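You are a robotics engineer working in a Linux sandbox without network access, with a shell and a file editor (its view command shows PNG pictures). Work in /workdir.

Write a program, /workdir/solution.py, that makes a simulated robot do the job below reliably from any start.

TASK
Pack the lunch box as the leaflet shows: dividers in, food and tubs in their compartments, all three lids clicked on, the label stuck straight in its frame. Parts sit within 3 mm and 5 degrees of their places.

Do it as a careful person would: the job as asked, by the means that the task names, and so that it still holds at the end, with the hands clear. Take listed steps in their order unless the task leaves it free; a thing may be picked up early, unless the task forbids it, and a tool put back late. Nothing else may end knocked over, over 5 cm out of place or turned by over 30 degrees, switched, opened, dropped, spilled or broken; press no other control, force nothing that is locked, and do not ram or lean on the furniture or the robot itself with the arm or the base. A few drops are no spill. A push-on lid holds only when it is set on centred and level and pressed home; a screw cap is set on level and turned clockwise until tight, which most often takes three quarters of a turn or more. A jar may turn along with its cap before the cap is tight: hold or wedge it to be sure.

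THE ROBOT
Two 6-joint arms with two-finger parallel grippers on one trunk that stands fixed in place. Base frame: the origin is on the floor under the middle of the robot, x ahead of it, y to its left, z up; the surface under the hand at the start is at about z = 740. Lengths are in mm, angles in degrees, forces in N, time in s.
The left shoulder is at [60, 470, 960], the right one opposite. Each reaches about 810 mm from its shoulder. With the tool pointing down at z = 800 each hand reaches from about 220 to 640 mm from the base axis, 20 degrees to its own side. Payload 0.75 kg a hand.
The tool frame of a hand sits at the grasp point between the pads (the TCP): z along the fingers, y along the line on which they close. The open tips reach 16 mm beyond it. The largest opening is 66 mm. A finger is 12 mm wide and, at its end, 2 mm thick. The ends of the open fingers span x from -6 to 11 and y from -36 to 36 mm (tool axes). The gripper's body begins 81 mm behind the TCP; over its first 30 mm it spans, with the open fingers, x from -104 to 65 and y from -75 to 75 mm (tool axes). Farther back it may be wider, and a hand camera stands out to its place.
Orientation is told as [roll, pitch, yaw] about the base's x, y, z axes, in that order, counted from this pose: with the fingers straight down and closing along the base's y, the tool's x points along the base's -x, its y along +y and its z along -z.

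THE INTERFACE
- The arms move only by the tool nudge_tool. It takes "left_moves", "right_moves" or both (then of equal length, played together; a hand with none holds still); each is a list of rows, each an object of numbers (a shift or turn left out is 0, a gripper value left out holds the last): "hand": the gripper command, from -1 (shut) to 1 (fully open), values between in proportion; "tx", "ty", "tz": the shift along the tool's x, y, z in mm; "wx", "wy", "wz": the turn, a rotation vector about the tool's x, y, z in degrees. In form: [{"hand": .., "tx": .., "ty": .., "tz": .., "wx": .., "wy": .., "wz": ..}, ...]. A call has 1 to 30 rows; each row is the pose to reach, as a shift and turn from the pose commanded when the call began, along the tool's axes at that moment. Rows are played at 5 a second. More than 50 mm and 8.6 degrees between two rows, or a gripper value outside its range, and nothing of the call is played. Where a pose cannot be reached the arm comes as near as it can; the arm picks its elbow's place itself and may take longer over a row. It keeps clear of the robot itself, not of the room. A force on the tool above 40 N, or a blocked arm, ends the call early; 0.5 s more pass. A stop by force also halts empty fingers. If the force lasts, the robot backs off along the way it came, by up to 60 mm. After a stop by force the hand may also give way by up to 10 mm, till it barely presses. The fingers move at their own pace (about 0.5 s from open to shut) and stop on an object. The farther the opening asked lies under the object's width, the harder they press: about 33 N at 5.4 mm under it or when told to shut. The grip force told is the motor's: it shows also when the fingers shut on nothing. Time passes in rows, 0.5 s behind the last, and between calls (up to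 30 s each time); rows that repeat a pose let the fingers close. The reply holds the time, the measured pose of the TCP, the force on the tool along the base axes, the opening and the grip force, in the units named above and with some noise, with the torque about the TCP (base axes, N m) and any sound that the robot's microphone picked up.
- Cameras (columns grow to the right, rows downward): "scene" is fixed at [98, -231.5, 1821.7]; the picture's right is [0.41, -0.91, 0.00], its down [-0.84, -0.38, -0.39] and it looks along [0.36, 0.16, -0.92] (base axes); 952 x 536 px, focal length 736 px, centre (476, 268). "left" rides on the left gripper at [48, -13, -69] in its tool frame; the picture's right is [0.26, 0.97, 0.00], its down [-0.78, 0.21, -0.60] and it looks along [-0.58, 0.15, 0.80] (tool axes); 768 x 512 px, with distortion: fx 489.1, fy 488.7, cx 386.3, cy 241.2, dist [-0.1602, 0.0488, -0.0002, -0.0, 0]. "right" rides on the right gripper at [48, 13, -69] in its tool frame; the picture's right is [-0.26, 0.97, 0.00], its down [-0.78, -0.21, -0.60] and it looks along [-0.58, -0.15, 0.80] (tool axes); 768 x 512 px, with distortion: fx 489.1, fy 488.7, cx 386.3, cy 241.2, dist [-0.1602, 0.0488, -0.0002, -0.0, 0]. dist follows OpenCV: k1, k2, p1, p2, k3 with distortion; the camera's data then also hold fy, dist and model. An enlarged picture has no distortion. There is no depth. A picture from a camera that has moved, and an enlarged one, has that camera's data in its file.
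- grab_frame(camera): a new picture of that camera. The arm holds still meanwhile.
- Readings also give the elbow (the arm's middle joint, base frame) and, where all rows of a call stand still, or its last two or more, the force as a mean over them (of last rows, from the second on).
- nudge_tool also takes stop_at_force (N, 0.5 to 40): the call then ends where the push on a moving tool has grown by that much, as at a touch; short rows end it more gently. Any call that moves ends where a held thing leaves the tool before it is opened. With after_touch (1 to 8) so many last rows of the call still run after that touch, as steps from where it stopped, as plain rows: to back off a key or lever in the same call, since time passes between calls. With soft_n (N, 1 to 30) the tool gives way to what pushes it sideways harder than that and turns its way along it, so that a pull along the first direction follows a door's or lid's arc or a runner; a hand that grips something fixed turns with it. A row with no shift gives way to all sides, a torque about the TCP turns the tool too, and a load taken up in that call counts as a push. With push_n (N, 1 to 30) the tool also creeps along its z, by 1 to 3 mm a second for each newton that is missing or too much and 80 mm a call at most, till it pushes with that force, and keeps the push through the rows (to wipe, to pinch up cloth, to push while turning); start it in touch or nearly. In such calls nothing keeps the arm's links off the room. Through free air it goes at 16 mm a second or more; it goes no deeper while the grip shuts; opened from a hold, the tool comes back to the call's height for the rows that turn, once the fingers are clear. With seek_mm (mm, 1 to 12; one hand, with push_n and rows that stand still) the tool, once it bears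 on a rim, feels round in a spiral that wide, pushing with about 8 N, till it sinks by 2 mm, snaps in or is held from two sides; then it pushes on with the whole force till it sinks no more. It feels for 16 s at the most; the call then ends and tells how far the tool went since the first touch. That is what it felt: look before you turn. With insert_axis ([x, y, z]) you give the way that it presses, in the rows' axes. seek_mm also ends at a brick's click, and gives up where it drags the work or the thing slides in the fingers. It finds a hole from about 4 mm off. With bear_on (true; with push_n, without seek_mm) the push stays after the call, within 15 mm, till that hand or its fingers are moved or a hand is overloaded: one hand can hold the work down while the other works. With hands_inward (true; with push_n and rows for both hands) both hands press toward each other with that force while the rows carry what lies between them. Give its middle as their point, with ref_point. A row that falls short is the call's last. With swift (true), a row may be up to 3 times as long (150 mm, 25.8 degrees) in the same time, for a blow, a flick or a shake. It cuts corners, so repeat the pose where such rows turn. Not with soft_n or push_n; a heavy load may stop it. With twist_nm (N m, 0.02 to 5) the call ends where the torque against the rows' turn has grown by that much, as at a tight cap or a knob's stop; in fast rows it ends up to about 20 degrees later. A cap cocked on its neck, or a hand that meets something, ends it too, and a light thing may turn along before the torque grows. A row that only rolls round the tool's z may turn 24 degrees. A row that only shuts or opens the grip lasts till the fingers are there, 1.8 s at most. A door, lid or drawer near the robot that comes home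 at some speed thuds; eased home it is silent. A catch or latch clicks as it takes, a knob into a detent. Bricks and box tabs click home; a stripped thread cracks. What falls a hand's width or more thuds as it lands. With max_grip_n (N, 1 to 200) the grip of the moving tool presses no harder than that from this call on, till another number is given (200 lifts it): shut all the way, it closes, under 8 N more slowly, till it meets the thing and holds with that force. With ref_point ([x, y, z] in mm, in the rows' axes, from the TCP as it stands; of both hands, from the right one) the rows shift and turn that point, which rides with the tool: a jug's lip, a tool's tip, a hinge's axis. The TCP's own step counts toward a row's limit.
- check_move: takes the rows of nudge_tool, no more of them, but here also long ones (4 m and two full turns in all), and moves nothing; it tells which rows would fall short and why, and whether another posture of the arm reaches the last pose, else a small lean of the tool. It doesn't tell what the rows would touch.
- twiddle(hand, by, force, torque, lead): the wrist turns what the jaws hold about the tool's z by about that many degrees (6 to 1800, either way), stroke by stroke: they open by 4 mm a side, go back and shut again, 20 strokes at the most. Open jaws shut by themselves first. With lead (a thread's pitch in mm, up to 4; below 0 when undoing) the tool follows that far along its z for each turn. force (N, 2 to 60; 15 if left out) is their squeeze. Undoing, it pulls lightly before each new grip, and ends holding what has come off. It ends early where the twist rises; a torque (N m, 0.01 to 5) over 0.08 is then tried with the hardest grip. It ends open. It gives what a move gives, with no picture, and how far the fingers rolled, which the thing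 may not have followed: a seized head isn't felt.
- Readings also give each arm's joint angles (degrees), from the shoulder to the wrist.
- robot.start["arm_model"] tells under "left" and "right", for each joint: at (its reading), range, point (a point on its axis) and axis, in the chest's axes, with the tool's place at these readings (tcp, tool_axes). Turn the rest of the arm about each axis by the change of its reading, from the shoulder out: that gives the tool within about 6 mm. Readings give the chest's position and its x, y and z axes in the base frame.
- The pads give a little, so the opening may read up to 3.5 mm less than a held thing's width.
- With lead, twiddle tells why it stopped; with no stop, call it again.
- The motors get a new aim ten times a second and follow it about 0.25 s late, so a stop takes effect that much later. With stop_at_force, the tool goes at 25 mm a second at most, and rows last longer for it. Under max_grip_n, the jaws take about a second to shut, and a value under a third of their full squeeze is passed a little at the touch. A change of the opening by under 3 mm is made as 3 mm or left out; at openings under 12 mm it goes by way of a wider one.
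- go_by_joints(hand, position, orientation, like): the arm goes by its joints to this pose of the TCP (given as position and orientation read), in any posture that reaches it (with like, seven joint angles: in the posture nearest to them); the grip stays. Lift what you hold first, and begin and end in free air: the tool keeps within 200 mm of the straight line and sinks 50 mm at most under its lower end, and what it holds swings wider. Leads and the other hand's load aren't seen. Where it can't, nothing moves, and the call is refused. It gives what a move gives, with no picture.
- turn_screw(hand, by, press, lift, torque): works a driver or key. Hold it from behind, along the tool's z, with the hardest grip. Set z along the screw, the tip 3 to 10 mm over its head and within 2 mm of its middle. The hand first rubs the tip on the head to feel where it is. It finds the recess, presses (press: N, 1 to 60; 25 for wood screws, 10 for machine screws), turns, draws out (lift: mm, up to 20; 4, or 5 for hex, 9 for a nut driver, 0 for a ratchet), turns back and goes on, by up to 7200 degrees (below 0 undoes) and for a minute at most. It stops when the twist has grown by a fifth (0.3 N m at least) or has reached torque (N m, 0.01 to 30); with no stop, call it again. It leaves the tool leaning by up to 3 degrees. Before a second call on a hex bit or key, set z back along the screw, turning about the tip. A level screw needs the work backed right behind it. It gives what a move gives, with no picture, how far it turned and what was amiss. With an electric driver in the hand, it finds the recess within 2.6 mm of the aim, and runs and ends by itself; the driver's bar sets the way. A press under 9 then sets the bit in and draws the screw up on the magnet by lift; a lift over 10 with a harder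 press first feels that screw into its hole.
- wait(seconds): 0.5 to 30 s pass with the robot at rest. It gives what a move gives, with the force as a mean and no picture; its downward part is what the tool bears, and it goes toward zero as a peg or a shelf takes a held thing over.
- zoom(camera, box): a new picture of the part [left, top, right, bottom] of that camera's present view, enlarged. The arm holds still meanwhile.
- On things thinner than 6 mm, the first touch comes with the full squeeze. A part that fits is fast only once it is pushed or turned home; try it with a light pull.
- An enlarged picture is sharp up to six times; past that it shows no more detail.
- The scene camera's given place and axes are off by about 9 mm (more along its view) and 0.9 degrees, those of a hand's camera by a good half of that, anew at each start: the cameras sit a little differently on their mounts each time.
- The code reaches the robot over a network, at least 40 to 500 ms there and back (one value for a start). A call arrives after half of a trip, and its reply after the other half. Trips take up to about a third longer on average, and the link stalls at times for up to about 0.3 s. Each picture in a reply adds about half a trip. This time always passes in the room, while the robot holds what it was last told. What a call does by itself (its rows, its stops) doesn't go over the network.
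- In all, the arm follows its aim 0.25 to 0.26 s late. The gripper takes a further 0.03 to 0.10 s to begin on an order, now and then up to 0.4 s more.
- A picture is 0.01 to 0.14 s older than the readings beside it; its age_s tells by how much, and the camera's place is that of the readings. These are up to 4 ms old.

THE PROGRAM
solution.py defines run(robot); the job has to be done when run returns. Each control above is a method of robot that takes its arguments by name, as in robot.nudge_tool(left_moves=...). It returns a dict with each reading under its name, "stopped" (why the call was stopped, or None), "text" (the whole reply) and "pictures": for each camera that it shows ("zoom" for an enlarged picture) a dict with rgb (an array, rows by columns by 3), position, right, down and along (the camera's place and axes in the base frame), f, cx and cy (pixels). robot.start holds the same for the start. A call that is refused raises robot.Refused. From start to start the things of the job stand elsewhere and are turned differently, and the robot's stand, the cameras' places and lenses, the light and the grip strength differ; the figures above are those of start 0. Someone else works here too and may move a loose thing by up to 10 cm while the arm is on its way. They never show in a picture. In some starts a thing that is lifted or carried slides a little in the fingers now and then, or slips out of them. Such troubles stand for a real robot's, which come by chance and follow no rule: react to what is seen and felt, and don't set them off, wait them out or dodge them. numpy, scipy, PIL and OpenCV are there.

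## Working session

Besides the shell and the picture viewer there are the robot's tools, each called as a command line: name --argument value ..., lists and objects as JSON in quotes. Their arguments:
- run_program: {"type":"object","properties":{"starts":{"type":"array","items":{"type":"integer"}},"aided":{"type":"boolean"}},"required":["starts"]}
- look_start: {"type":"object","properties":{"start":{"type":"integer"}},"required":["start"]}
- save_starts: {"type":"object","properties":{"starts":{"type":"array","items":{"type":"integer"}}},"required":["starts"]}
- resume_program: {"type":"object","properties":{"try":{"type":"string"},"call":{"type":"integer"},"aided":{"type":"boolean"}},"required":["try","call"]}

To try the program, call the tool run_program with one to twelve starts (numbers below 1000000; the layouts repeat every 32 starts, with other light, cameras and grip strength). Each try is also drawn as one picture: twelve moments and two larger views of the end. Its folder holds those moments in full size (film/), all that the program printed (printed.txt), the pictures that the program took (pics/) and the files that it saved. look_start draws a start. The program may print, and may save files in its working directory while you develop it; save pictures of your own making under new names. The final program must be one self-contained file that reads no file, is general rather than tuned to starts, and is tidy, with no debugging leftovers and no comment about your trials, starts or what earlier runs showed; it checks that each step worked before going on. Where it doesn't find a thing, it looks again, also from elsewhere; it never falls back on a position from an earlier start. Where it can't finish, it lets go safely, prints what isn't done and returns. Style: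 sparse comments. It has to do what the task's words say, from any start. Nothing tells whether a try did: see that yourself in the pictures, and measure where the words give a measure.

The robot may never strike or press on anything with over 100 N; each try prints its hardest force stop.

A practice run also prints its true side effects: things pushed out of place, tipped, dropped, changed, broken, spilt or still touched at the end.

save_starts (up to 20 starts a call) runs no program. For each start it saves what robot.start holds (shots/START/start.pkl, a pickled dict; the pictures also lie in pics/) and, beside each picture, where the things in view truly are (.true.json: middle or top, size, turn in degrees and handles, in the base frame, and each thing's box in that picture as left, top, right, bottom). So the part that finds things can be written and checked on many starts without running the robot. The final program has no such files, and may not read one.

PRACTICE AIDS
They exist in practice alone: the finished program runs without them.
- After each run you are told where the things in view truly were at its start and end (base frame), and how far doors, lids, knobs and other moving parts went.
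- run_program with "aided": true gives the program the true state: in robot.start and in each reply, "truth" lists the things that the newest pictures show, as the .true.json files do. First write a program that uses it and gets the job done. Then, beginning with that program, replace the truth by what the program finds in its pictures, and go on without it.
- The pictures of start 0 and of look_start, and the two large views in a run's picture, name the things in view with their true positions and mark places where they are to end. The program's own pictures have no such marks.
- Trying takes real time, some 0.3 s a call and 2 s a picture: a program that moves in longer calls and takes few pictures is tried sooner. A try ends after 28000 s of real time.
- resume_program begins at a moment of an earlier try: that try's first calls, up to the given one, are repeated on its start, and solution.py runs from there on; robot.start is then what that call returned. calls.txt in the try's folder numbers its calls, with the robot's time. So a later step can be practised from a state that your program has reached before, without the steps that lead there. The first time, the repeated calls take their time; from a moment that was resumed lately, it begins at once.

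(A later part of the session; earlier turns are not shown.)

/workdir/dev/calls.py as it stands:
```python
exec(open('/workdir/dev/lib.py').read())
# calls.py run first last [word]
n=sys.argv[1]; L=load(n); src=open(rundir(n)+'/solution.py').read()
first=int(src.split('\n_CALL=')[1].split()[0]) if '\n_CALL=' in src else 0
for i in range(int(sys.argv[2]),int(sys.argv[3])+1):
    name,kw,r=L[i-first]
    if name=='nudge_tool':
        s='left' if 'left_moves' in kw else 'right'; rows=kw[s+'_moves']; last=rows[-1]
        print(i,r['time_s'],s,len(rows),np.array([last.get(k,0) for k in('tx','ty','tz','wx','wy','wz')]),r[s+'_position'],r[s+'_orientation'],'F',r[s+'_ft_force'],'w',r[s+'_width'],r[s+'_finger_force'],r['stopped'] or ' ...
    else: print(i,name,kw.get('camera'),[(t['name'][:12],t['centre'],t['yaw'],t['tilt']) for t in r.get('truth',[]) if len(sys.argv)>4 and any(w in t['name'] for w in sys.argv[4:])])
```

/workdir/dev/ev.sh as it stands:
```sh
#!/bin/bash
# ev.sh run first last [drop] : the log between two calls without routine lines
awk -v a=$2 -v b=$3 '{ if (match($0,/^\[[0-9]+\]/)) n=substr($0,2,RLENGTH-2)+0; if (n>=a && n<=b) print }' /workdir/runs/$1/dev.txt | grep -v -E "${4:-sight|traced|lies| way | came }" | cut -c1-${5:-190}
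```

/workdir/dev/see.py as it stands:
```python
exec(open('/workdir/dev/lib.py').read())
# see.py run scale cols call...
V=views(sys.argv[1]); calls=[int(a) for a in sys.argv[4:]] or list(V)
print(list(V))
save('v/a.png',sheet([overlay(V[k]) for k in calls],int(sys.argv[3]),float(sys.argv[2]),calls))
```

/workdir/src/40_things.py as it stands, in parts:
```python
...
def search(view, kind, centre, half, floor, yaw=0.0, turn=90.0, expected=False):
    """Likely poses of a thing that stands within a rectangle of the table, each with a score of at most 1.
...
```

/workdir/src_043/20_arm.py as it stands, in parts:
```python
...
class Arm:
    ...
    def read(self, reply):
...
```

View /workdir/runs/045_start0/film.png

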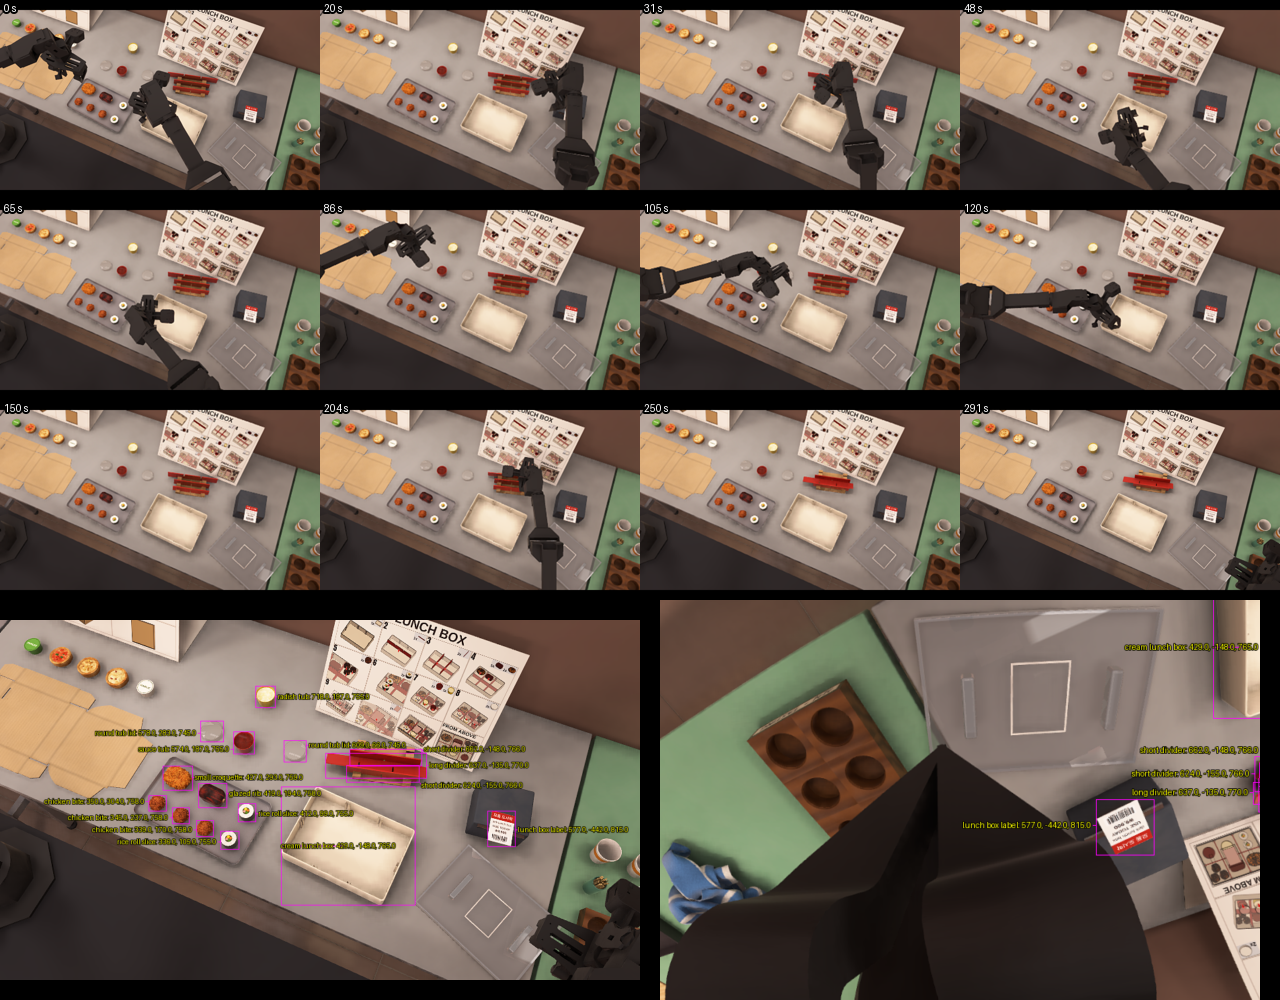

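```bash
cd /workdir && dev/ev.sh 045_start13 86 170 "zzz|traced" 230 | head -120
```

```text
[86]       lower [ 0.3  -0.54  0.61 -0.02 -0.33  0.13] [0.5 2.6 4.1]
[87]    release [ 0.99 -1.66 -0.08  0.02 -0.14  0.03] [-5.8 -7.7 11.1]
[91]       sight box [ 301.34 -119.46  740.  ] -100.4 score 1 fit 0.96 vis 1.00 [([302.0, -122.0, 765.0], -101.0, 0)]
[91]    lies long divider 0.90 [-0.    0.41] ('true', array([-1. , -0.2,  0. ]), 0, 0)
== checkpoint 91 t 210.8
[92] short divider right boxed cost 2.0 lean 0 [308.53 -80.12 744.  ] [ 29.62  43.19  77.9   -2.17  60.55 -50.24] [  55.12   38.18   88.1    -2.16   55.3  -114.97]
[93]       way [-1.14  1.35 -3.97 -0.22  0.38  0.28]
[94]       came [-0.24 -1.63 -1.06 -0.08  0.51 -0.06]
[95]    spot [-0.56  0.11  0.05]
[99]       lower [-1.02 -0.72 -2.23 -0.29  0.17  0.09] [-1.7 -1.6  2. ]
[101]    grip [-0.52 -0.44 -2.82 -0.23 -0.05  0.18] width 1.8 force 33.2
[102]       way [-0.12  1.49  0.44  0.05 -0.51 -0.08]
[103]       came [ 2.91 -1.29 -1.76 -0.05 -0.65 -0.03]
[104]       sight box [ 301.16 -119.41  740.  ] -100.4 score 1 fit 0.90 vis 0.59 [([302.0, -122.0, 765.0], -101.0, 0)]
[105]    trim [ 0.14 -0.08  0.07 -0.01 -0.02 -0.04] 62 68
[105]    pivoted 0.6 fit 1.00 vis 0.14 [([313.0, -84.0, 823.0], -11.0, 1)]
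[110]       slot -1 [ 0.02 -2.34 -1.59 -0.5   0.09 -0.09] [-0.3 -0.9  1.8]
[111]       slot -1 [ 2.93 -1.07  0.4  -0.11 -0.43 -0.25] [ 6.1  5.9 -2.1]
[112]       slot -1 [ 2.4  -0.77  0.4  -0.48 -0.52  0.01] [-3.7 -4.9  2. ]
[113]       lower [ 1.73 -0.51 -0.34 -0.44 -0.19  0.04] [0.8 0.6 3. ]
[114]       lower [ 0.75 -0.78  0.47  0.04 -0.23  0.16] [1.6 1.1 2.4]
[115]    release [-1.57  1.75 -0.39  0.33 -0.26 -0.34] [-4.9 -8.7  9.6]
[120]       sight box [ 300.52 -118.37  740.  ] -100.4 score 1 fit 0.98 vis 1.00 [([301.0, -121.0, 765.0], -101.0, 0)]
[120]    lies long divider 0.90 [0.  0.1] ('true', array([0., 0., 0.]), 0, 0)
[120]    lies short divider 0.91 [-0.62 -0.  ] ('true', array([-0.8,  0.4,  0. ]), 0, 0)
== checkpoint 120 t 259.4
[121] short divider right boxed cost 2.1 lean 0 [ 293.3  -157.71  744.  ] [ 27.16  48.26  67.9   -2.18  65.48 -52.68] [ 56.11  25.74 112.27  -2.13  43.57  66.  ]
[122]       way [-0.41 -0.48 -3.39 -0.1   0.69  0.05]
[123]       came [ 0.06 -0.78 -1.7  -0.08  0.15  0.11]
[124]    spot [-0.76  0.14  0.05]
[128]       lower [-0.22  0.96 -0.35  0.07  0.05  0.36] [0.6 1.9 2.7]
[130]    grip [-0.91  0.73 -2.33  0.16  0.02  0.45] width 1.8 force 33.1
[131]       way [ 0.36 -1.93 -1.37 -0.35 -0.53 -0.12]
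[132]       came [ 1.43 -0.08  1.93  0.05 -0.61 -0.11]
[133]       sight box [ 300.51 -118.35  740.  ] -100.4 score 1 fit 0.96 vis 0.74 [([301.0, -121.0, 765.0], -101.0, 0)]
[134]    trim [ 0.44 -0.19 -0.37  0.01 -0.03 -0.08] 82 99
[134]    pivoted 0.8 fit 0.96 vis 0.17 [([296.0, -160.0, 826.0], 168.0, 1)]
[137]       slot -1 [-1.28 -1.27 -1.2  -0.42  0.15 -0.34] [-0.6 -0.8  2. ]
[138]       slot -1 [-2.01  0.36 -0.08 -0.26  0.39 -0.23] [-5.3 -5.5  0.7]
[139]       slot -1 [-0.52  1.9   4.13  0.54 -0.04 -0.21] [1.7 2.  3.8]
[140]       lower [ 2.57  2.54  8.27  0.72 -0.67 -0.64] [ 0.7 -2.  16. ]
[140]    mishap the right hand met something on its way down
[141]       came [-3.75 -0.73 -2.58 -0.43  0.12  0.48]
[142]       sight box [ 303.02 -118.7   740.  ] -99.8 score 1 fit 0.97 vis 0.73 [([304.0, -121.0, 765.0], -101.0, 0)]
[143]    trim [-0.15  0.05 -0.15 -0.01  0.    0.11] 66 83
[143]    pivoted 6.6 fit 1.00 vis 0.16 [([289.0, -160.0, 820.0], 169.0, 6)]
[148]       slot -1 [-0.06  0.96 -1.57  0.21 -0.19  0.07] [1.5 1.4 2.6]
[149]       slot -1 [-2.12  1.03 -2.01 -0.27  0.46 -0.  ] [-4.7 -5.2  0.6]
[150]       slot -1 [-0.38  2.11  3.05  0.41  0.02 -0.09] [ 0.9 -0.5 10.1]
[151]       lower [ 2.36  3.18  7.55  0.85 -0.26 -0.36] [-1.3 -3.1 19.3]
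[151]    mishap the right hand met something on its way down
[152]       came [-2.43 -3.4  -7.47 -0.72  0.47 -0.05]
[153]       sight box [ 302.39 -123.31  740.  ] -97.0 score 1 fit 0.52 vis 0.82 [([299.0, -128.0, 780.0], -99.0, 5)]
[154]       sight box [ 302.32 -123.42  740.  ] -97.0 score 1 fit 0.51 vis 0.82 [([299.0, -128.0, 780.0], -99.0, 5)]
[155]       sight box [ 302.67 -123.69  740.  ] -97.4 score 1 fit 0.81 vis 0.76 [([299.0, -128.0, 780.0], -99.0, 5)]
[156]       sight box [ 301.61 -124.56  740.  ] -97.5 score 1 fit 0.48 vis 0.83 [([298.0, -129.0, 779.0], -99.0, 5)]
[159]       sight box [ 370.57 -196.81  740.  ] -103.9 score 1 fit 0.85 vis 1.00 [([367.0, -201.0, 772.0], -105.0, 3)]
[160]       sight box [ 370.31 -197.16  740.  ] -104.3 score 1 fit 0.59 vis 1.00 [([367.0, -201.0, 772.0], -105.0, 3)]
[161]       sight box [ 370.45 -196.78  740.  ] -103.9 score 1 fit 0.84 vis 1.00 [([367.0, -201.0, 772.0], -105.0, 3)]
[162]       sight box [ 370.29 -197.16  740.  ] -104.3 score 1 fit 0.59 vis 1.00 [([367.0, -201.0, 772.0], -105.0, 3)]
[163]       sight box [ 370.55 -196.81  740.  ] -103.9 score 1 fit 0.85 vis 1.00 [([367.0, -201.0, 772.0], -105.0, 3)]
FAILED the box isn't to be found
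Traceback (most recent call last):
  File "solution.py", line 2337, in run
    c.pack(contents)
    ~~~~~~^^^^^^^^^^
  File "solution.py", line 1981, in pack
    self.fetch(thing)
    ~~~~~~~~~~^^^^^^^
  File "solution.py", line 1934, in fetch
    if self.move(thing, aside) or aside and not thing.box:
       ~~~~~~~~~^^^^^^^^^^^^^^
  File "solution.py", line 1895, in move
    boxed = self.deliver(thing, plan, held, boxed)
  File "solution.py", line 1906, in deliver
    goal, held = self.carry(thing, plan, held, seat)
                 ~~~~~~~~~~^^^^^^^^^^^^^^^^^^^^^^^^^
  File "solution.py", line 1723, in carry
    self.track_box()
    ~~~~~~~~~~~~~~^^
  File "solution.py", line 1486, in track_box
    raise Failed("the box isn't to be found")
<run_path>.Failed: the box isn't to be found
   <call 165 t=362.6> stopped in row 24 (right hand): the force on the tool changed by as much as was asked; the commanded pose now lies on the row's line, as far along as the tool got []
   <call 168 t=368.2> None ['heard: thud, thud']
real 711 s, cpu 82 s, sim 370.8
```

```bash
cd /workdir && for d in runs/04[0-5]_* runs/03[5-9]_*; do awk -v d=$(basename $d) '/ (right|left) (boxed|relay) cost/{cur=$0} /held thing left|slipped out/{print d, substr(cur,1,70), "|", substr($0,1,60)}' $d/dev.txt 2>/dev/null; done | cut -c1-170
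```

```text
040_start26 [78] long divider right boxed cost 18.3 lean 21 [ 405.82 -239.77  744. |    <call 88 t=212.3> stopped in row 5 (right hand): the held
041_start18 [242] chicken bite right boxed cost 9.1 lean 23 [ 516.69 -240.86  744. |    <call 252 t=488.6> stopped in row 4 (right hand): the hel
041_start21 [223] chicken bite right boxed cost 8.1 lean 23 [ 430.71 -165.1   744. |    <call 236 t=432.6> stopped in row 8 (right hand): the hel
041_start46 [162] croquette right boxed cost 6.7 lean 0 [ 342.03 -104.54  744.  ]  |    <call 170 t=387.0> stopped in row 7 (right hand): the hel
042_start12 [226] chicken bite right boxed cost 19.2 lean 25 [ 412.71 -269.98  744 |    <call 235 t=497.6> stopped in row 4 (right hand): the hel
042_start26 [243] chicken bite right boxed cost 13.3 lean 23 [ 442.48 -309.28  744 |    <call 255 t=562.6> stopped in row 4 (right hand): the hel
042_start26 [645] big lid right boxed cost 2.3 lean 0 [ 399.85 -232.29  781.5 ] [- |    <call 653 t=1262.4> stopped in row 5 (right hand): the he
042_start37 [136] croquette left relay cost 10.6 lean 20 [436. -58. 740.] [ 51.2   |    <call 143 t=353.4> stopped in row 15 (left hand): the hel
042_start37 [259] chicken bite right boxed cost 45.1 lean 25 [ 363.   -286.15  744 |    <call 274 t=684.4> stopped in row 8 (right hand): the hel
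042_start37 [277] chicken bite right boxed cost 32.7 lean 25 [ 362.22 -291.11  744 |    <call 287 t=711.8> stopped in row 4 (right hand): the hel
042_start46 [332] chicken bite right boxed cost 3.5 lean 0 [ 501.79 -138.88  744.  |    <call 347 t=773.0> stopped in row 1 (right hand): the hel
042_start46 [332] chicken bite right boxed cost 3.5 lean 0 [ 501.79 -138.88  744.  |    <call 348 t=774.3> stopped in row 1 (right hand): the hel
045_start0 [66] long divider right boxed cost 33.9 lean 26 [ 427.74 -153.19  744. |    <call 76 t=207.8> stopped in row 12 (right hand): the hel
045_start19 [504] chicken bite right relay cost 13.7 lean 0 [ 610. -288.  740.] [5 |    <call 515 t=1082.4> stopped in row 12 (right hand): the h
037_start31 [427] chicken bite right boxed cost 12.5 lean 23 [ 394.8 -136.3  744.  | [437]    mishap the chicken bite slipped out
037_start31 [427] chicken bite right boxed cost 12.5 lean 23 [ 394.8 -136.3  744.  | [437]    mishap the chicken bite slipped out
038_start0 [266] chicken bite right boxed cost 6.4 lean 23 [ 486.47 -257.17  744. |    <call 275 t=607.4> stopped in row 7 (right hand): the hel
038_start37 [286] chicken bite right boxed cost 30.8 lean 20 [ 408.58 -280.42  744 |    <call 295 t=662.5> stopped in row 8 (right hand): the hel
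```

```bash
cd /workdir && python3 dev/calls.py 045_start13 131 153 divider cream | cut -c1-250; python3 dev/see.py 045_start13 0.8 2 120 134 143 153
```

```text
131 278.6 right 18 [-46.03 146.2  -64.96   0.78  -0.88  49.32] [396.8, -166.9, 841.5] [-2.7, 0.9, 31.8] F [6.7, 5.6, -2.9] w 1.8 32.5  
132 281.4 right 11 [98.72 68.86  1.97 -0.43 -0.01 40.57] [278.5, -158.9, 841.6] [-2.0, -1.5, -8.7] F [3.7, 4.8, -1.8] w 1.8 32.0  
133 zoom scene [('cream lunch ', [301.0, -121.0, 765.0], -101.0, 0), ('long divider', [301.0, -121.0, 764.0], -101.0, 0), ('short divide', [309.0, -81.0, 764.0], -11.0, 0), ('short divide', [296.0, -160.0, 826.0], 168.0, 1)]
134 grab_frame right [('cream lunch ', [301.0, -121.0, 765.0], -101.0, 0), ('long divider', [301.0, -121.0, 764.0], -101.0, 0), ('short divide', [309.0, -81.0, 764.0], -11.0, 0), ('short divide', [296.0, -160.0, 826.0], 168.0, 1)]
135 284.1 right 5 [-1.29  0.06  1.07  0.57  7.53 -0.28] [275.1, -159.9, 843.8] [-2.1, 5.6, -8.7] F [-4.0, -4.8, 0.8] w 1.8 33.0  
136 284.9 right 1 [ 1.94  4.12 -4.95 -0.87 -0.7  -0.25] [275.1, -158.7, 844.3] [-2.0, 5.5, -8.6] F [-2.3, -2.6, -2.1] w 1.8 32.6  
137 287.2 right 8 [-0.69 -7.39 25.65  1.32  1.08  0.12] [273.6, -160.0, 826.1] [-2.5, 5.9, -8.9] F [-0.6, -0.8, 2.0] w 1.8 33.2  
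138 288.8 right 5 [-11.61   3.54  -5.01  -0.45  -0.19   0.  ] [282.1, -160.2, 827.2] [-2.4, 6.2, -8.8] F [-5.3, -5.5, 0.7] w 1.8 33.7  
139 291.7 right 11 [ 6.45  1.11  8.09 -0.52 -7.11  0.13] [280.6, -157.4, 819.0] [-1.6, -0.7, -8.6] F [1.7, 2.0, 3.8] w 1.8 33.6  
140 293.1 right 4 [ 3.86 -2.35 17.32  1.12  0.58 -0.08] [281.7, -156.3, 814.2] [-1.3, -1.3, -9.0] F [0.7, -2.0, 16.0] w 1.8 33.1  
141 294.8 right 5 [  2.77  -1.64 -38.26  -0.37  -0.12  -0.81] [272.9, -159.3, 837.5] [-2.6, -0.8, -8.0] F [4.1, 5.4, -1.6] w 1.8 32.8  
142 zoom scene [('cream lunch ', [304.0, -121.0, 765.0], -101.0, 0), ('long divider', [304.0, -121.0, 764.0], -101.0, 0), ('short divide', [311.0, -81.0, 764.0], -11.0, 0), ('short divide', [289.0, -160.0, 820.0], 169.0, 6)]
143 grab_frame right [('cream lunch ', [304.0, -121.0, 765.0], -101.0, 0), ('long divider', [304.0, -121.0, 764.0], -101.0, 0), ('short divide', [311.0, -81.0, 764.0], -11.0, 0), ('short divide', [289.0, -160.0, 820.0], 169.0, 6)]
144 296.7 right 2 [ -9.59   3.54 -10.29  -1.04  -0.61   0.47] [277.9, -161.1, 843.6] [-2.5, -0.7, -8.0] F [-0.4, 0.1, -3.2] w 1.8 33.0  
145 297.6 right 1 [ 2.59  3.43 -1.63 -0.44 -0.12  0.29] [279.1, -158.4, 846.3] [-1.6, -1.1, -8.4] F [2.1, 2.9, -2.5] w 1.8 32.8  
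146 298.4 right 1 [ 1.96 -0.53  5.72  0.9   0.47 -0.34] [277.7, -158.1, 846.3] [-1.8, -0.8, -8.5] F [-3.0, -4.2, 0.7] w 1.8 32.6  
147 299.3 right 1 [ 2.53 -5.32  5.29  0.8   0.12 -0.26] [278.0, -158.3, 845.2] [-1.9, -1.1, -8.1] F [1.7, 1.3, 1.7] w 1.8 33.0  
148 301.5 right 8 [ 0.81 -0.27 19.1   0.16  0.18 -0.04] [277.4, -157.8, 826.5] [-1.9, -1.1, -7.9] F [1.5, 1.4, 2.6] w 1.8 33.1  
149 303.2 right 5 [-15.04   2.03  -3.51  -0.48  -0.06   0.33] [284.6, -159.5, 826.1] [-2.5, -0.5, -8.0] F [-4.7, -5.2, 0.6] w 1.8 33.0  
150 306.0 right 11 [ 8.13  0.02 11.69 -0.08 -6.82  0.15] [283.5, -157.1, 818.8] [-1.8, -7.5, -8.0] F [0.9, -0.5, 10.1] w 1.8 32.8  
151 307.5 right 4 [ 4.51 -0.83 13.2   0.53  0.26 -0.13] [284.2, -155.6, 813.6] [-1.3, -7.7, -8.3] F [-1.3, -3.1, 19.3] w 1.8 33.3  
152 309.1 right 5 [ -2.25  -2.17 -39.22  -0.27  -0.43   0.08] [276.8, -161.9, 833.5] [-3.0, -7.3, -7.9] F [4.4, 5.9, -6.1] w 1.8 33.3  
153 zoom scene [('cream lunch ', [299.0, -128.0, 780.0], -99.0, 5), ('long divider', [299.0, -128.0, 779.0], -99.0, 5), ('short divide', [305.0, -88.0, 776.0], -9.0, 5), ('short divide', [294.0, -164.0, 815.0], 169.0, 6)]
[3, 4, 58, 59, 60, 61, 62, 63, 66, 69, 78, 79, 91, 92, 95, 104, 105, 120, 121, 124, 133, 134, 142, 143, 153, 154, 155, 156, 159, 160, 161, 162, 163]
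```

View /workdir/v/a.png

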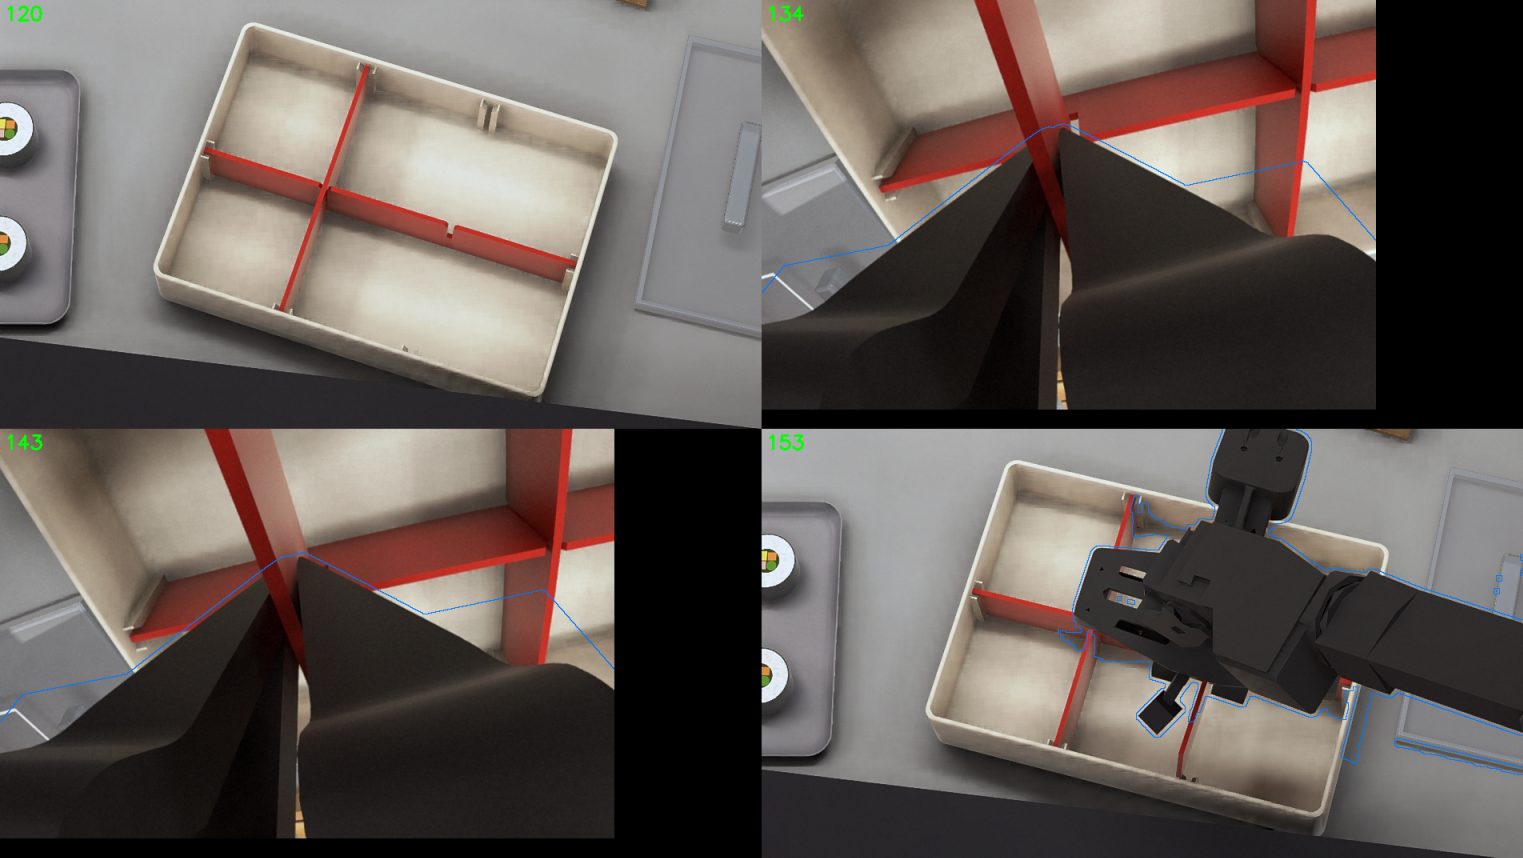

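```bash
cd /workdir && dev/ev.sh 045_start21 64 175 "zzz|traced| way | came " 200 | head -90
```

```text
[66] long divider right boxed cost 5.2 lean 0 [ 371.89 -240.3   744.  ] [ 17.06  59.44  45.43  -1.86  74.94 107.18] [ 34.34  30.89 102.04  -1.6   46.81  27.85]
[69]    spot [-0.87  0.01 -0.07]
[73]       lower [-3.6  -0.6  -5.54 -0.52  1.22 -0.01] [-2.4 -1.6  2.3]
[77]    grip [ 1.14  0.29  1.23 -0.05 -0.69 -0.  ] width 2.1 force 33.0
[80]       sight box [ 371.74 -240.45  740.  ] 5.6 score 1 fit 0.99 vis 0.48 [([371.0, -240.0, 765.0], -174.0, 0)]
[81]    trim [ 0.11  0.06  0.13  0.03 -0.02 -0.04] 36 36
[81]    pivoted 1.8 fit 0.96 vis 0.26 [([371.0, -241.0, 823.0], 6.0, 1)]
[85]       slot -1 [-1.08 -0.65 -0.67 -0.1   0.17 -0.04] [0.8 1.2 2.5]
[86]       slot -1 [ 2.36 -0.72  1.01 -0.08 -0.23 -0.06] [ 6.4  3.4 -2.4]
[87]       slot -1 [ 1.98  0.02  0.29 -0.15 -0.21 -0.08] [-5.8 -3.4  0.8]
[88]       lower [ 0.12 -0.24  0.64 -0.09 -0.24 -0.04] [2.1 1.6 1.9]
[89]       lower [-0.15 -0.83  0.41 -0.09  0.34  0.  ] [-0.1  1.   3.6]
[90]    release [-2.62 -1.05  0.11  0.02  0.15 -0.1 ] [-2.  -3.  16.7]
[94]       sight box [ 369.39 -241.53  740.  ] 5.5 score 1 fit 1.00 vis 1.00 [([368.0, -241.0, 765.0], -174.0, 0)]
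[94]    lies long divider 0.90 [0.   0.12] ('true', array([0., 0., 0.]), 0, 0)
== checkpoint 94 t 196.0
[95] short divider right boxed cost 2.1 lean 0 [ 329.57 -245.36  744.  ] [ 20.24  52.62  58.99  -1.82  68.18 -69.69] [ 37.82  19.96 122.93  -1.46  36.83 -58.73]
[98]    spot [-0.42  0.01 -0.03]
[102]       lower [-0.13  0.95 -1.34  0.03  0.47 -0.06] [1.4 2.1 1.5]
[104]    grip [-0.54  0.45 -1.64 -0.07  0.58 -0.06] width 1.7 force 33.0
[107]       sight box [ 376.21 -241.29  740.  ] 10.4 score 1 fit 0.03 vis 0.64 [([316.0, -256.0, 765.0], -165.0, 0)]
[108]       sight box [ 371.31 -241.39  740.  ] 14.9 score 1 fit 0.16 vis 0.64 [([316.0, -256.0, 765.0], -165.0, 0)]
[109]       sight box [ 317.43 -255.31  740.  ] 15.1 score 1 fit 0.87 vis 0.41 [([316.0, -256.0, 765.0], -165.0, 0)]
[110]       sight box [ 317.31 -255.86  740.  ] 15.1 score 1 fit 0.81 vis 0.46 [([316.0, -256.0, 765.0], -165.0, 0)]
[110]    mishap the box has moved
[112]       sight box [ 317.48 -256.04  740.  ] 15.0 score 1 fit 0.87 vis 0.59 [([316.0, -256.0, 765.0], -165.0, 0)]
[113]    trim [ 0.16 -0.34 -0.19 -0.05 -0.02  0.01] 78 87
[113]    pivoted 10.2 fit 0.99 vis 0.26 [([276.0, -271.0, 814.0], -75.0, 10)]
[116]       slot -1 [-0.62 -1.35 -1.32 -0.06  0.19  0.07] [1.2 0.8 1.9]
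[117]       slot -1 [ 1.59 -1.29 -1.09 -0.21  0.28  0.28] [-2.5 -5.5  1.1]
[118]       slot -1 [ 0.14 -1.28 -1.81 -0.26  0.03  0.05] [1.1 1.  1.4]
[119]       lower [-0.14  0.58 -0.58 -0.34 -0.02 -0.02] [2.2 1.6 2.7]
[120]       lower [ 0.62 -0.03  5.82  0.56 -0.12 -0.02] [-4.  -3.1 25.6]
   <call 121 t=239.1> stopped in row 5 (right hand): the force on the tool passed its limit at 40 N (the readings are from after the stop); the commanded pose is now the measured one []
[121]    release [ 2.31  5.98  6.21  0.91 -0.64  0.07] [0.6 0.9 2.9]
[126]       sight box [ 319.67 -244.91  740.  ] 14.6 score 1 fit 0.96 vis 1.00 [([318.0, -245.0, 765.0], -165.0, 0)]
[126]    lies long divider 0.92 [-0.  -0.1] ('true', array([0., 0., 0.]), 0, 0)
[126]    lies short divider 0.96 [-0.19 -0.  ] ('true', array([-0.3,  0.3,  0. ]), 0, 0)
== checkpoint 126 t 248.6
[128] short divider right boxed cost 1.1 lean 0 [ 358.38 -234.82  744.  ] [ 21.86  44.59  74.87  -1.79  60.33 -70.23] [ 36.22  23.97 115.34  -1.53  40.42 -69.38]
[131]    spot [-0.29 -0.01 -0.06]
[135]       lower [-3.18 -0.87 -3.63 -0.32  0.41 -0.03] [0.1 1.2 2.2]
[139]    grip [-0.99 -0.22  1.26 -0.4   0.51 -0.1 ] width 1.7 force 33.3
[141]       sight box [ 317.98 -244.97  740.  ] 15.0 score 1 fit 0.86 vis 0.48 [([316.0, -245.0, 765.0], -165.0, 0)]
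[142]    trim [ 0.7   0.31 -0.39  0.13 -0.12 -0.19] 74 91
[142]    pivoted 10.7 fit 0.99 vis 0.29 [([357.0, -238.0, 817.0], -75.0, 10)]
[145]       slot -1 [ 0.89  0.17 -0.17 -0.04  0.04  0.14] [1.6 1.6 1.9]
[146]       slot -1 [ 2.9  -1.85 -0.62  0.07 -0.01 -0.06] [-3.  -4.2 -0.1]
[147]       slot -1 [ 3.22 -1.46 -0.08 -0.33 -0.24  0.09] [3.7 1.1 3.1]
[148]       lower [ 2.8   0.27 -0.08 -0.25 -0.03 -0.35] [2.9 0.7 3.4]
[149]       lower [ 2.22  0.79  5.47  0.43 -0.49  0.18] [ 1.  -1.3 13.7]
[150]    release [ 2.41  3.95  5.18  0.79 -0.7   0.02] [-2.9 -6.1 29.3]
[155]       sight box [ 318.08 -237.4   740.  ] 15.5 score 1 fit 0.94 vis 1.00 [([316.0, -238.0, 765.0], -164.0, 0)]
[155]    lies long divider 0.91 [ 0.   -0.17] ('true', array([0., 0., 0.]), 0, 0)
[155]    lies short divider 0.96 [-0.53 -0.  ] ('true', array([ 0.4, -0.3,  0. ]), 0, 0)
[155]    lies short divider 0.96 [0.53 0.  ] ('true', array([0.8, 0.9, 0. ]), 0, 0)
== checkpoint 155 t 296.5
[157] croquette left relay cost 4.2 lean 6 [260. -86. 740.] [ 39.14  28.51 110.52   5.73  45.74 -49.26] [69.1  58.92 50.44  2.31 65.32 70.35]
[160]    spot [-0.09  1.19  0.  ]
[162]       lower [-1.52  1.76 -2.13  0.4   0.47  0.16] [-0.2  0.5  2.2]
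[165]    grip [-0.22  1.75  0.08  0.44  0.08  0.06] width 42.8 force 3.5
[168]       lower [ 1.91  2.09 -1.53  0.94 -0.04 -0.01] [-2.6 11.4  6.4]
[172]    release [ 0.11 -1.15  3.   -0.65 -0.49 -0.11] [  4.7 -11.9  -2.9]
== checkpoint 177 t 346.7
```

```bash
cd /workdir && cat > dev/t_slot.py <<'E'
import sys,glob,re,numpy as np,os
np.set_printoptions(precision=1,suppress=True,linewidth=200)
def vec(s): return np.array(re.search(r'\[([^\]]*)\]',s)[1].split(),float)
for run in sys.argv[1:]:
  for d in sorted(glob.glob('/workdir/runs/%03d_*'%int(run))):
    L=open(d+'/dev.txt').read().split('\n'); yaw=0
    for i,l in enumerate(L):
        m=re.search(r'sight box \[.*?\] (\S+) ',l)
        if m: yaw=float(m[1])
        m=re.search(r'\] (long|short) divider (\w+) boxed cost (\S+) lean (\d+)',l)
        if m: cur=m
        if ' slot ' in l and ' slot ' not in L[i-1]:
            a=np.radians(yaw+90*(cur[1]=='short')); R=np.array([[np.cos(a),np.sin(a)],[-np.sin(a),np.cos(a)]])
            out=[];j=i
            while re.search(r' slot | lower | release ',L[j]):
                v=vec(L[j].split(']',1)[1]); out.append('%4.1f %4.1f %4.1f'%(*(R@v[:2]),v[2])); j+=1
            bad='mishap' in L[j] or 'stopped' in L[j] or 'stopped' in L[j-2]
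            print(os.path.basename(d)[1:].replace('start',''),cur[1][0],cur[4],' | '.join(out[:5]),'JAM'*bad)
E
python3 dev/t_slot.py 42 43 45 > /tmp/slot.txt; wc -l /tmp/slot.txt; grep JAM /tmp/slot.txt; awk '{n++; for(i=0;i<3;i++){l=$(5+4*i); s[i]+=l*l; if(l*l>m[i])m[i]=l*l}} END{for(i=0;i<3;i++) print sqrt(s[i]/n), sqrt(m[i])}' /tmp/slot.txt; awk '$14>1.5 || $13>1.7 || $13<-1.7' /tmp/slot.txt
```

```text
109 /tmp/slot.txt
42_16 s 30  0.2 -0.6  0.3 |  1.6  1.3  1.7 |  1.9 -2.0  2.5 |  3.2 -4.8  9.3 JAM
42_17 s 10  0.8  0.2  2.0 |  3.9 -0.5  2.2 |  4.5  2.3 12.5 |  2.9  2.7 15.7 JAM
42_17 s 10 -0.4  0.8  2.8 |  5.6 -0.8  3.3 |  5.3  1.9 14.0 |  3.7  3.3 16.5 JAM
42_17 s 10 -1.2  1.4  3.2 |  5.1 -0.4  3.5 | -0.3 -0.2 -3.5 |  0.3  2.1 11.9 JAM
42_17 s 10 -0.7  0.1 -1.8 |  1.6 -1.2 -2.3 |  0.6  5.1 10.2 |  2.4  4.6 15.0 JAM
42_17 s 10  0.0 -0.5  1.0 |  0.8 -2.3 -2.2 | -0.6  0.3  0.4 |  0.8  3.1 14.9 JAM
42_28 l 21  0.1 -1.1 -1.2 | -2.7 -1.7 -0.1 | -0.8  1.5  3.5 |  1.3  0.9  0.0 |  0.1  1.7  2.1 JAM
43_12 s 0 -0.9 -0.6 -1.1 | -0.6  0.3 -0.4 | -1.0 -0.1  0.1 | -0.6 -0.3  1.1 |  2.7  0.4 14.9 JAM
45_13 s 0 -1.0 -1.5 -1.2 | -2.0 -0.0 -0.1 | -0.9  1.8  4.1 |  2.1  3.0  8.3 JAM
45_13 s 0 -0.2  0.9 -1.6 | -2.3  0.7 -2.0 | -0.7  2.0  3.0 |  1.8  3.5  7.5 JAM
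45_21 s 0 -1.1  0.9 -1.3 | -1.7 -1.2 -1.1 | -1.3  0.2 -1.8 |  0.6 -0.0 -0.6 | -0.2 -0.6  5.8 JAM
0.842179 3.2
1.01755 2.3
0.98828 5.1
42_12 s 0  1.3  0.1  0.7 | -1.0  0.1  0.9 |  0.8 -0.3  2.2 |  2.3 -0.0  1.3 |  1.4  0.2  0.8 
42_16 s 30  0.2 -0.6  0.3 |  1.6  1.3  1.7 |  1.9 -2.0  2.5 |  3.2 -4.8  9.3 JAM
42_17 s 10  0.8  0.2  2.0 |  3.9 -0.5  2.2 |  4.5  2.3 12.5 |  2.9  2.7 15.7 JAM
42_17 s 10 -0.4  0.8  2.8 |  5.6 -0.8  3.3 |  5.3  1.9 14.0 |  3.7  3.3 16.5 JAM
42_17 s 10 -0.7  0.1 -1.8 |  1.6 -1.2 -2.3 |  0.6  5.1 10.2 |  2.4  4.6 15.0 JAM
42_26 s 10 -0.0 -0.7 -1.2 |  2.6  0.3  1.7 |  2.0  1.2  1.6 | -1.1  0.8 -0.7 | -1.3  0.2  0.1 
42_28 l 21  0.1 -1.1 -1.2 | -2.7 -1.7 -0.1 | -0.8  1.5  3.5 |  1.3  0.9  0.0 |  0.1  1.7  2.1 JAM
42_28 s 11 -0.3  0.5  2.4 |  3.3 -0.2  3.1 |  1.3  0.3  3.5 |  3.1  2.0  5.0 |  0.8  0.6  0.6 
42_29 s 0 -0.6  0.0  0.4 |  2.4 -1.7  0.8 |  1.1 -1.9  0.1 |  1.4  0.2  0.9 | -0.7  0.2 -0.6 
42_46 l 16  0.5 -1.0  1.6 |  2.5 -1.0  1.7 |  1.5 -0.1  2.4 |  1.4  1.2  4.3 | -0.1 -0.6  0.9 
43_17 s 0  0.4  0.5  0.6 |  2.0 -0.3  1.1 |  1.4 -0.0  1.8 |  1.9  1.3  2.5 |  0.5  0.7  0.7 
43_20 s 0 -0.9 -0.2 -0.3 |  1.7 -0.3  1.2 |  1.2  0.2  1.8 | -0.1  0.0  1.2 | -0.6  0.3 -0.2 
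43_29 s 0 -0.1 -0.5  0.8 |  2.6 -1.4  0.8 |  1.2 -0.3  2.3 |  0.1  0.9  2.4 | -0.4 -0.3 -0.2 
43_37 l 0  1.1 -0.6  0.2 | -0.0  0.4  0.8 | -0.5 -0.0  1.6 | -0.8 -0.4  1.2 | -0.5 -0.2  2.1 
43_6 l 0  1.5 -1.2 -0.8 |  0.8  0.8 -0.8 |  0.4 -0.3  1.9 | -0.8 -0.1  0.5 | -0.3  0.5 -0.1 
43_9 s 0 -0.7 -2.6 -0.8 |  1.7 -0.9 -1.2 |  0.8 -0.9  1.8 |  0.4 -0.1  1.8 |  0.5  0.6  0.8 
45_1 s 0  0.1 -1.0  0.5 |  3.3 -2.1  0.6 |  1.6 -0.4  1.8 |  1.0  1.0  3.2 | -0.4 -0.3 -0.2 
45_13 s 0 -1.0 -1.5 -1.2 | -2.0 -0.0 -0.1 | -0.9  1.8  4.1 |  2.1  3.0  8.3 JAM
45_13 s 0 -0.2  0.9 -1.6 | -2.3  0.7 -2.0 | -0.7  2.0  3.0 |  1.8  3.5  7.5 JAM
45_18 s 13  0.6 -0.4  1.1 |  2.2 -1.9  1.6 |  1.2  0.1  1.8 |  0.3  0.8  2.3 |  1.0  0.2  0.4 
45_21 s 0 -0.1 -0.9 -0.2 | -2.5 -2.3 -0.6 | -2.2 -2.7 -0.1 | -0.5 -2.8 -0.1 |  0.2 -2.3  5.5 
45_29 l 10  0.4  0.3  0.0 |  1.5  1.0  0.5 |  0.2  1.9  1.6 | -0.7  1.4  1.3 | -0.4  1.2  0.7 
45_29 s 0  0.3 -0.9  0.7 |  2.1 -1.2  0.3 |  1.3 -0.6  2.9 | -0.1  0.0  1.9 |  0.4 -0.2  0.6 
45_4 l 10  0.9 -1.7 -2.3 |  0.6  0.4  0.6 |  0.1 -1.8  1.0 |  0.0 -3.0 -1.9 |  0.1 -1.9 -0.8 
```

```bash
cd /workdir && python3 dev/calls.py 045_start21 100 113 short cream | cut -c1-270; python3 dev/calls.py 045_start21 136 142 short cream | cut -c1-270; grep -h "pivoted" runs/04[2345]*/dev.txt | awk '{printf "%s ", $3}'; python3 dev/see.py 045_start21 0.8 2 95 107 113 142 >/dev/null
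```

```text
100 204.9 right 1 [0. 0. 0. 0. 0. 0.] [579.2, -299.9, 816.9] [-0.3, 2.3, 90.7] F [-8.7, -3.0, 1.0] w 17.1 0.0  
101 206.1 right 3 [-18.87  -0.63   4.15  -0.26  -0.38   0.04] [581.5, -284.2, 814.5] [-0.2, 2.0, 90.5] F [-11.2, -5.0, 0.6] w 17.1 0.1  
102 208.1 right 7 [ 4.8   4.2  37.68 -0.57  0.03  0.08] [581.4, -282.9, 783.3] [-0.3, 1.5, 90.5] F [1.4, 2.1, 1.5] w 17.1 0.1  
103 208.9 right 1 [ -2.81  -4.94 -11.48   1.09  -0.34  -0.03] [580.4, -283.0, 782.4] [-0.1, 1.5, 90.5] F [-2.9, -0.4, -0.9] w 17.1 0.0  
104 209.8 right 1 [0. 0. 0. 0. 0. 0.] [581.0, -283.4, 783.0] [-0.2, 1.6, 90.5] F [-7.4, -1.2, 0.4] w 1.7 33.0  
105 213.2 right 14 [-36.02 122.48 -70.29   0.65  -0.49  -3.72] [462.9, -248.9, 850.5] [-1.3, 1.1, 94.0] F [7.9, 3.2, -1.1] w 1.7 32.8  
106 215.4 right 8 [  7.65 132.39   8.06  -0.25  -0.37  -3.35] [334.9, -264.5, 844.5] [-2.3, 0.6, 96.7] F [7.3, 2.8, -0.1] w 1.9 32.4  
107 zoom scene [('cream lunch ', [316.0, -256.0, 765.0], -165.0, 0), ('short divide', [541.0, -265.0, 766.0], -88.0, 8), ('short divide', [334.0, -247.0, 817.0], -87.0, 10)]
108 zoom scene [('cream lunch ', [316.0, -256.0, 765.0], -165.0, 0), ('short divide', [541.0, -265.0, 766.0], -88.0, 8), ('short divide', [334.0, -247.0, 817.0], -87.0, 10)]
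109 zoom scene [('cream lunch ', [316.0, -256.0, 765.0], -165.0, 0), ('short divide', [541.0, -265.0, 766.0], -88.0, 8), ('short divide', [334.0, -247.0, 817.0], -87.0, 10)]
110 zoom scene [('cream lunch ', [316.0, -256.0, 765.0], -165.0, 0), ('short divide', [541.0, -265.0, 766.0], -88.0, 8), ('short divide', [333.0, -247.0, 817.0], -87.0, 10)]
111 225.6 right 5 [ 14.91  51.34   1.21  -0.8   -0.05 -10.45] [282.5, -286.7, 842.0] [-0.7, 1.3, 107.3] F [4.8, 3.0, -2.3] w 1.7 33.3  
112 zoom scene [('cream lunch ', [316.0, -256.0, 765.0], -165.0, 0), ('short divide', [541.0, -265.0, 766.0], -88.0, 8), ('short divide', [276.0, -270.0, 814.0], -75.0, 10)]
113 grab_frame right [('cream lunch ', [316.0, -256.0, 765.0], -165.0, 0), ('short divide', [541.0, -265.0, 766.0], -88.0, 8), ('short divide', [276.0, -271.0, 814.0], -75.0, 10)]
136 266.7 right 1 [ -3.45 -10.05 -18.44   2.39  -0.66   0.17] [537.2, -284.2, 781.5] [-0.3, 1.7, 92.9] F [-0.4, -1.3, -2.0] w 16.7 0.1  
137 267.4 right 1 [-0.33 -2.17 -4.44  0.43 -0.15  0.01] [539.7, -283.0, 785.2] [-0.5, 1.7, 92.8] F [-0.6, -0.2, -3.0] w 16.7 0.1  
138 268.2 right 1 [ 1.37  5.38  9.48 -1.57  0.61  0.04] [539.2, -283.2, 785.6] [-0.4, 1.7, 92.8] F [-0.2, 0.5, -0.1] w 16.7 0.1  
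139 269.2 right 1 [0. 0. 0. 0. 0. 0.] [538.7, -283.6, 785.9] [-0.2, 1.8, 92.8] F [-2.6, -1.3, 0.6] w 1.7 33.3  
140 272.8 right 15 [-36.87 177.53 -63.01   0.66  -0.97 -13.76] [362.5, -254.6, 846.5] [-1.1, 1.3, 106.5] F [6.6, 4.4, -2.1] w 1.7 33.2  
141 zoom scene [('cream lunch ', [316.0, -245.0, 765.0], -165.0, 0), ('short divide', [357.0, -238.0, 817.0], -75.0, 10), ('short divide', [277.0, -256.0, 764.0], -75.0, 0)]
142 grab_frame right [('cream lunch ', [316.0, -245.0, 765.0], -165.0, 0), ('short divide', [357.0, -238.0, 817.0], -75.0, 10), ('short divide', [277.0, -256.0, 764.0], -75.0, 0)]
-0.1 -0.8 0.1 1.2 0.2 5.2 -1.1 -0.2 -11.4 -11.1 -11.6 -7.8 -11.0 0.5 2.9 0.3 0.3 0.7 5.6 -1.2 -11.9 0.3 -0.7 -1.3 0.4 0.5 -0.9 0.3 0.2 -1.9 1.2 1.4 0.1 2.1 -0.1 -0.1 -0.0 -0.5 0.7 0.5 0.3 -1.0 -8.2 -5.7 16.3 0.6 -0.5 0.2 -0.2 1.3 2.5 -1.2 -0.4 1.8 -0.8 -4.1 -0.8 -0.6 -0.4 -0.9 -0.1 0.6 0.5 -0.4 -2.9 -3.2 3.4 -0.6 -0.3 0.2 1.0 0.6 0.2 -0.3 0.9 0.7 0.2 0.3 0.1 -2.8 -0.0 0.4 0.9 0.8 -0.1 0.6 0.8 6.6 0.6 6.5 1.3 0.7 -1.8 0.9 -1.7 1.7 1.0 1.8 10.2 10.7 -0.0 0.2 0.2 -0.9 -0.3 2.8 -0.8 2.3 0.2 
```

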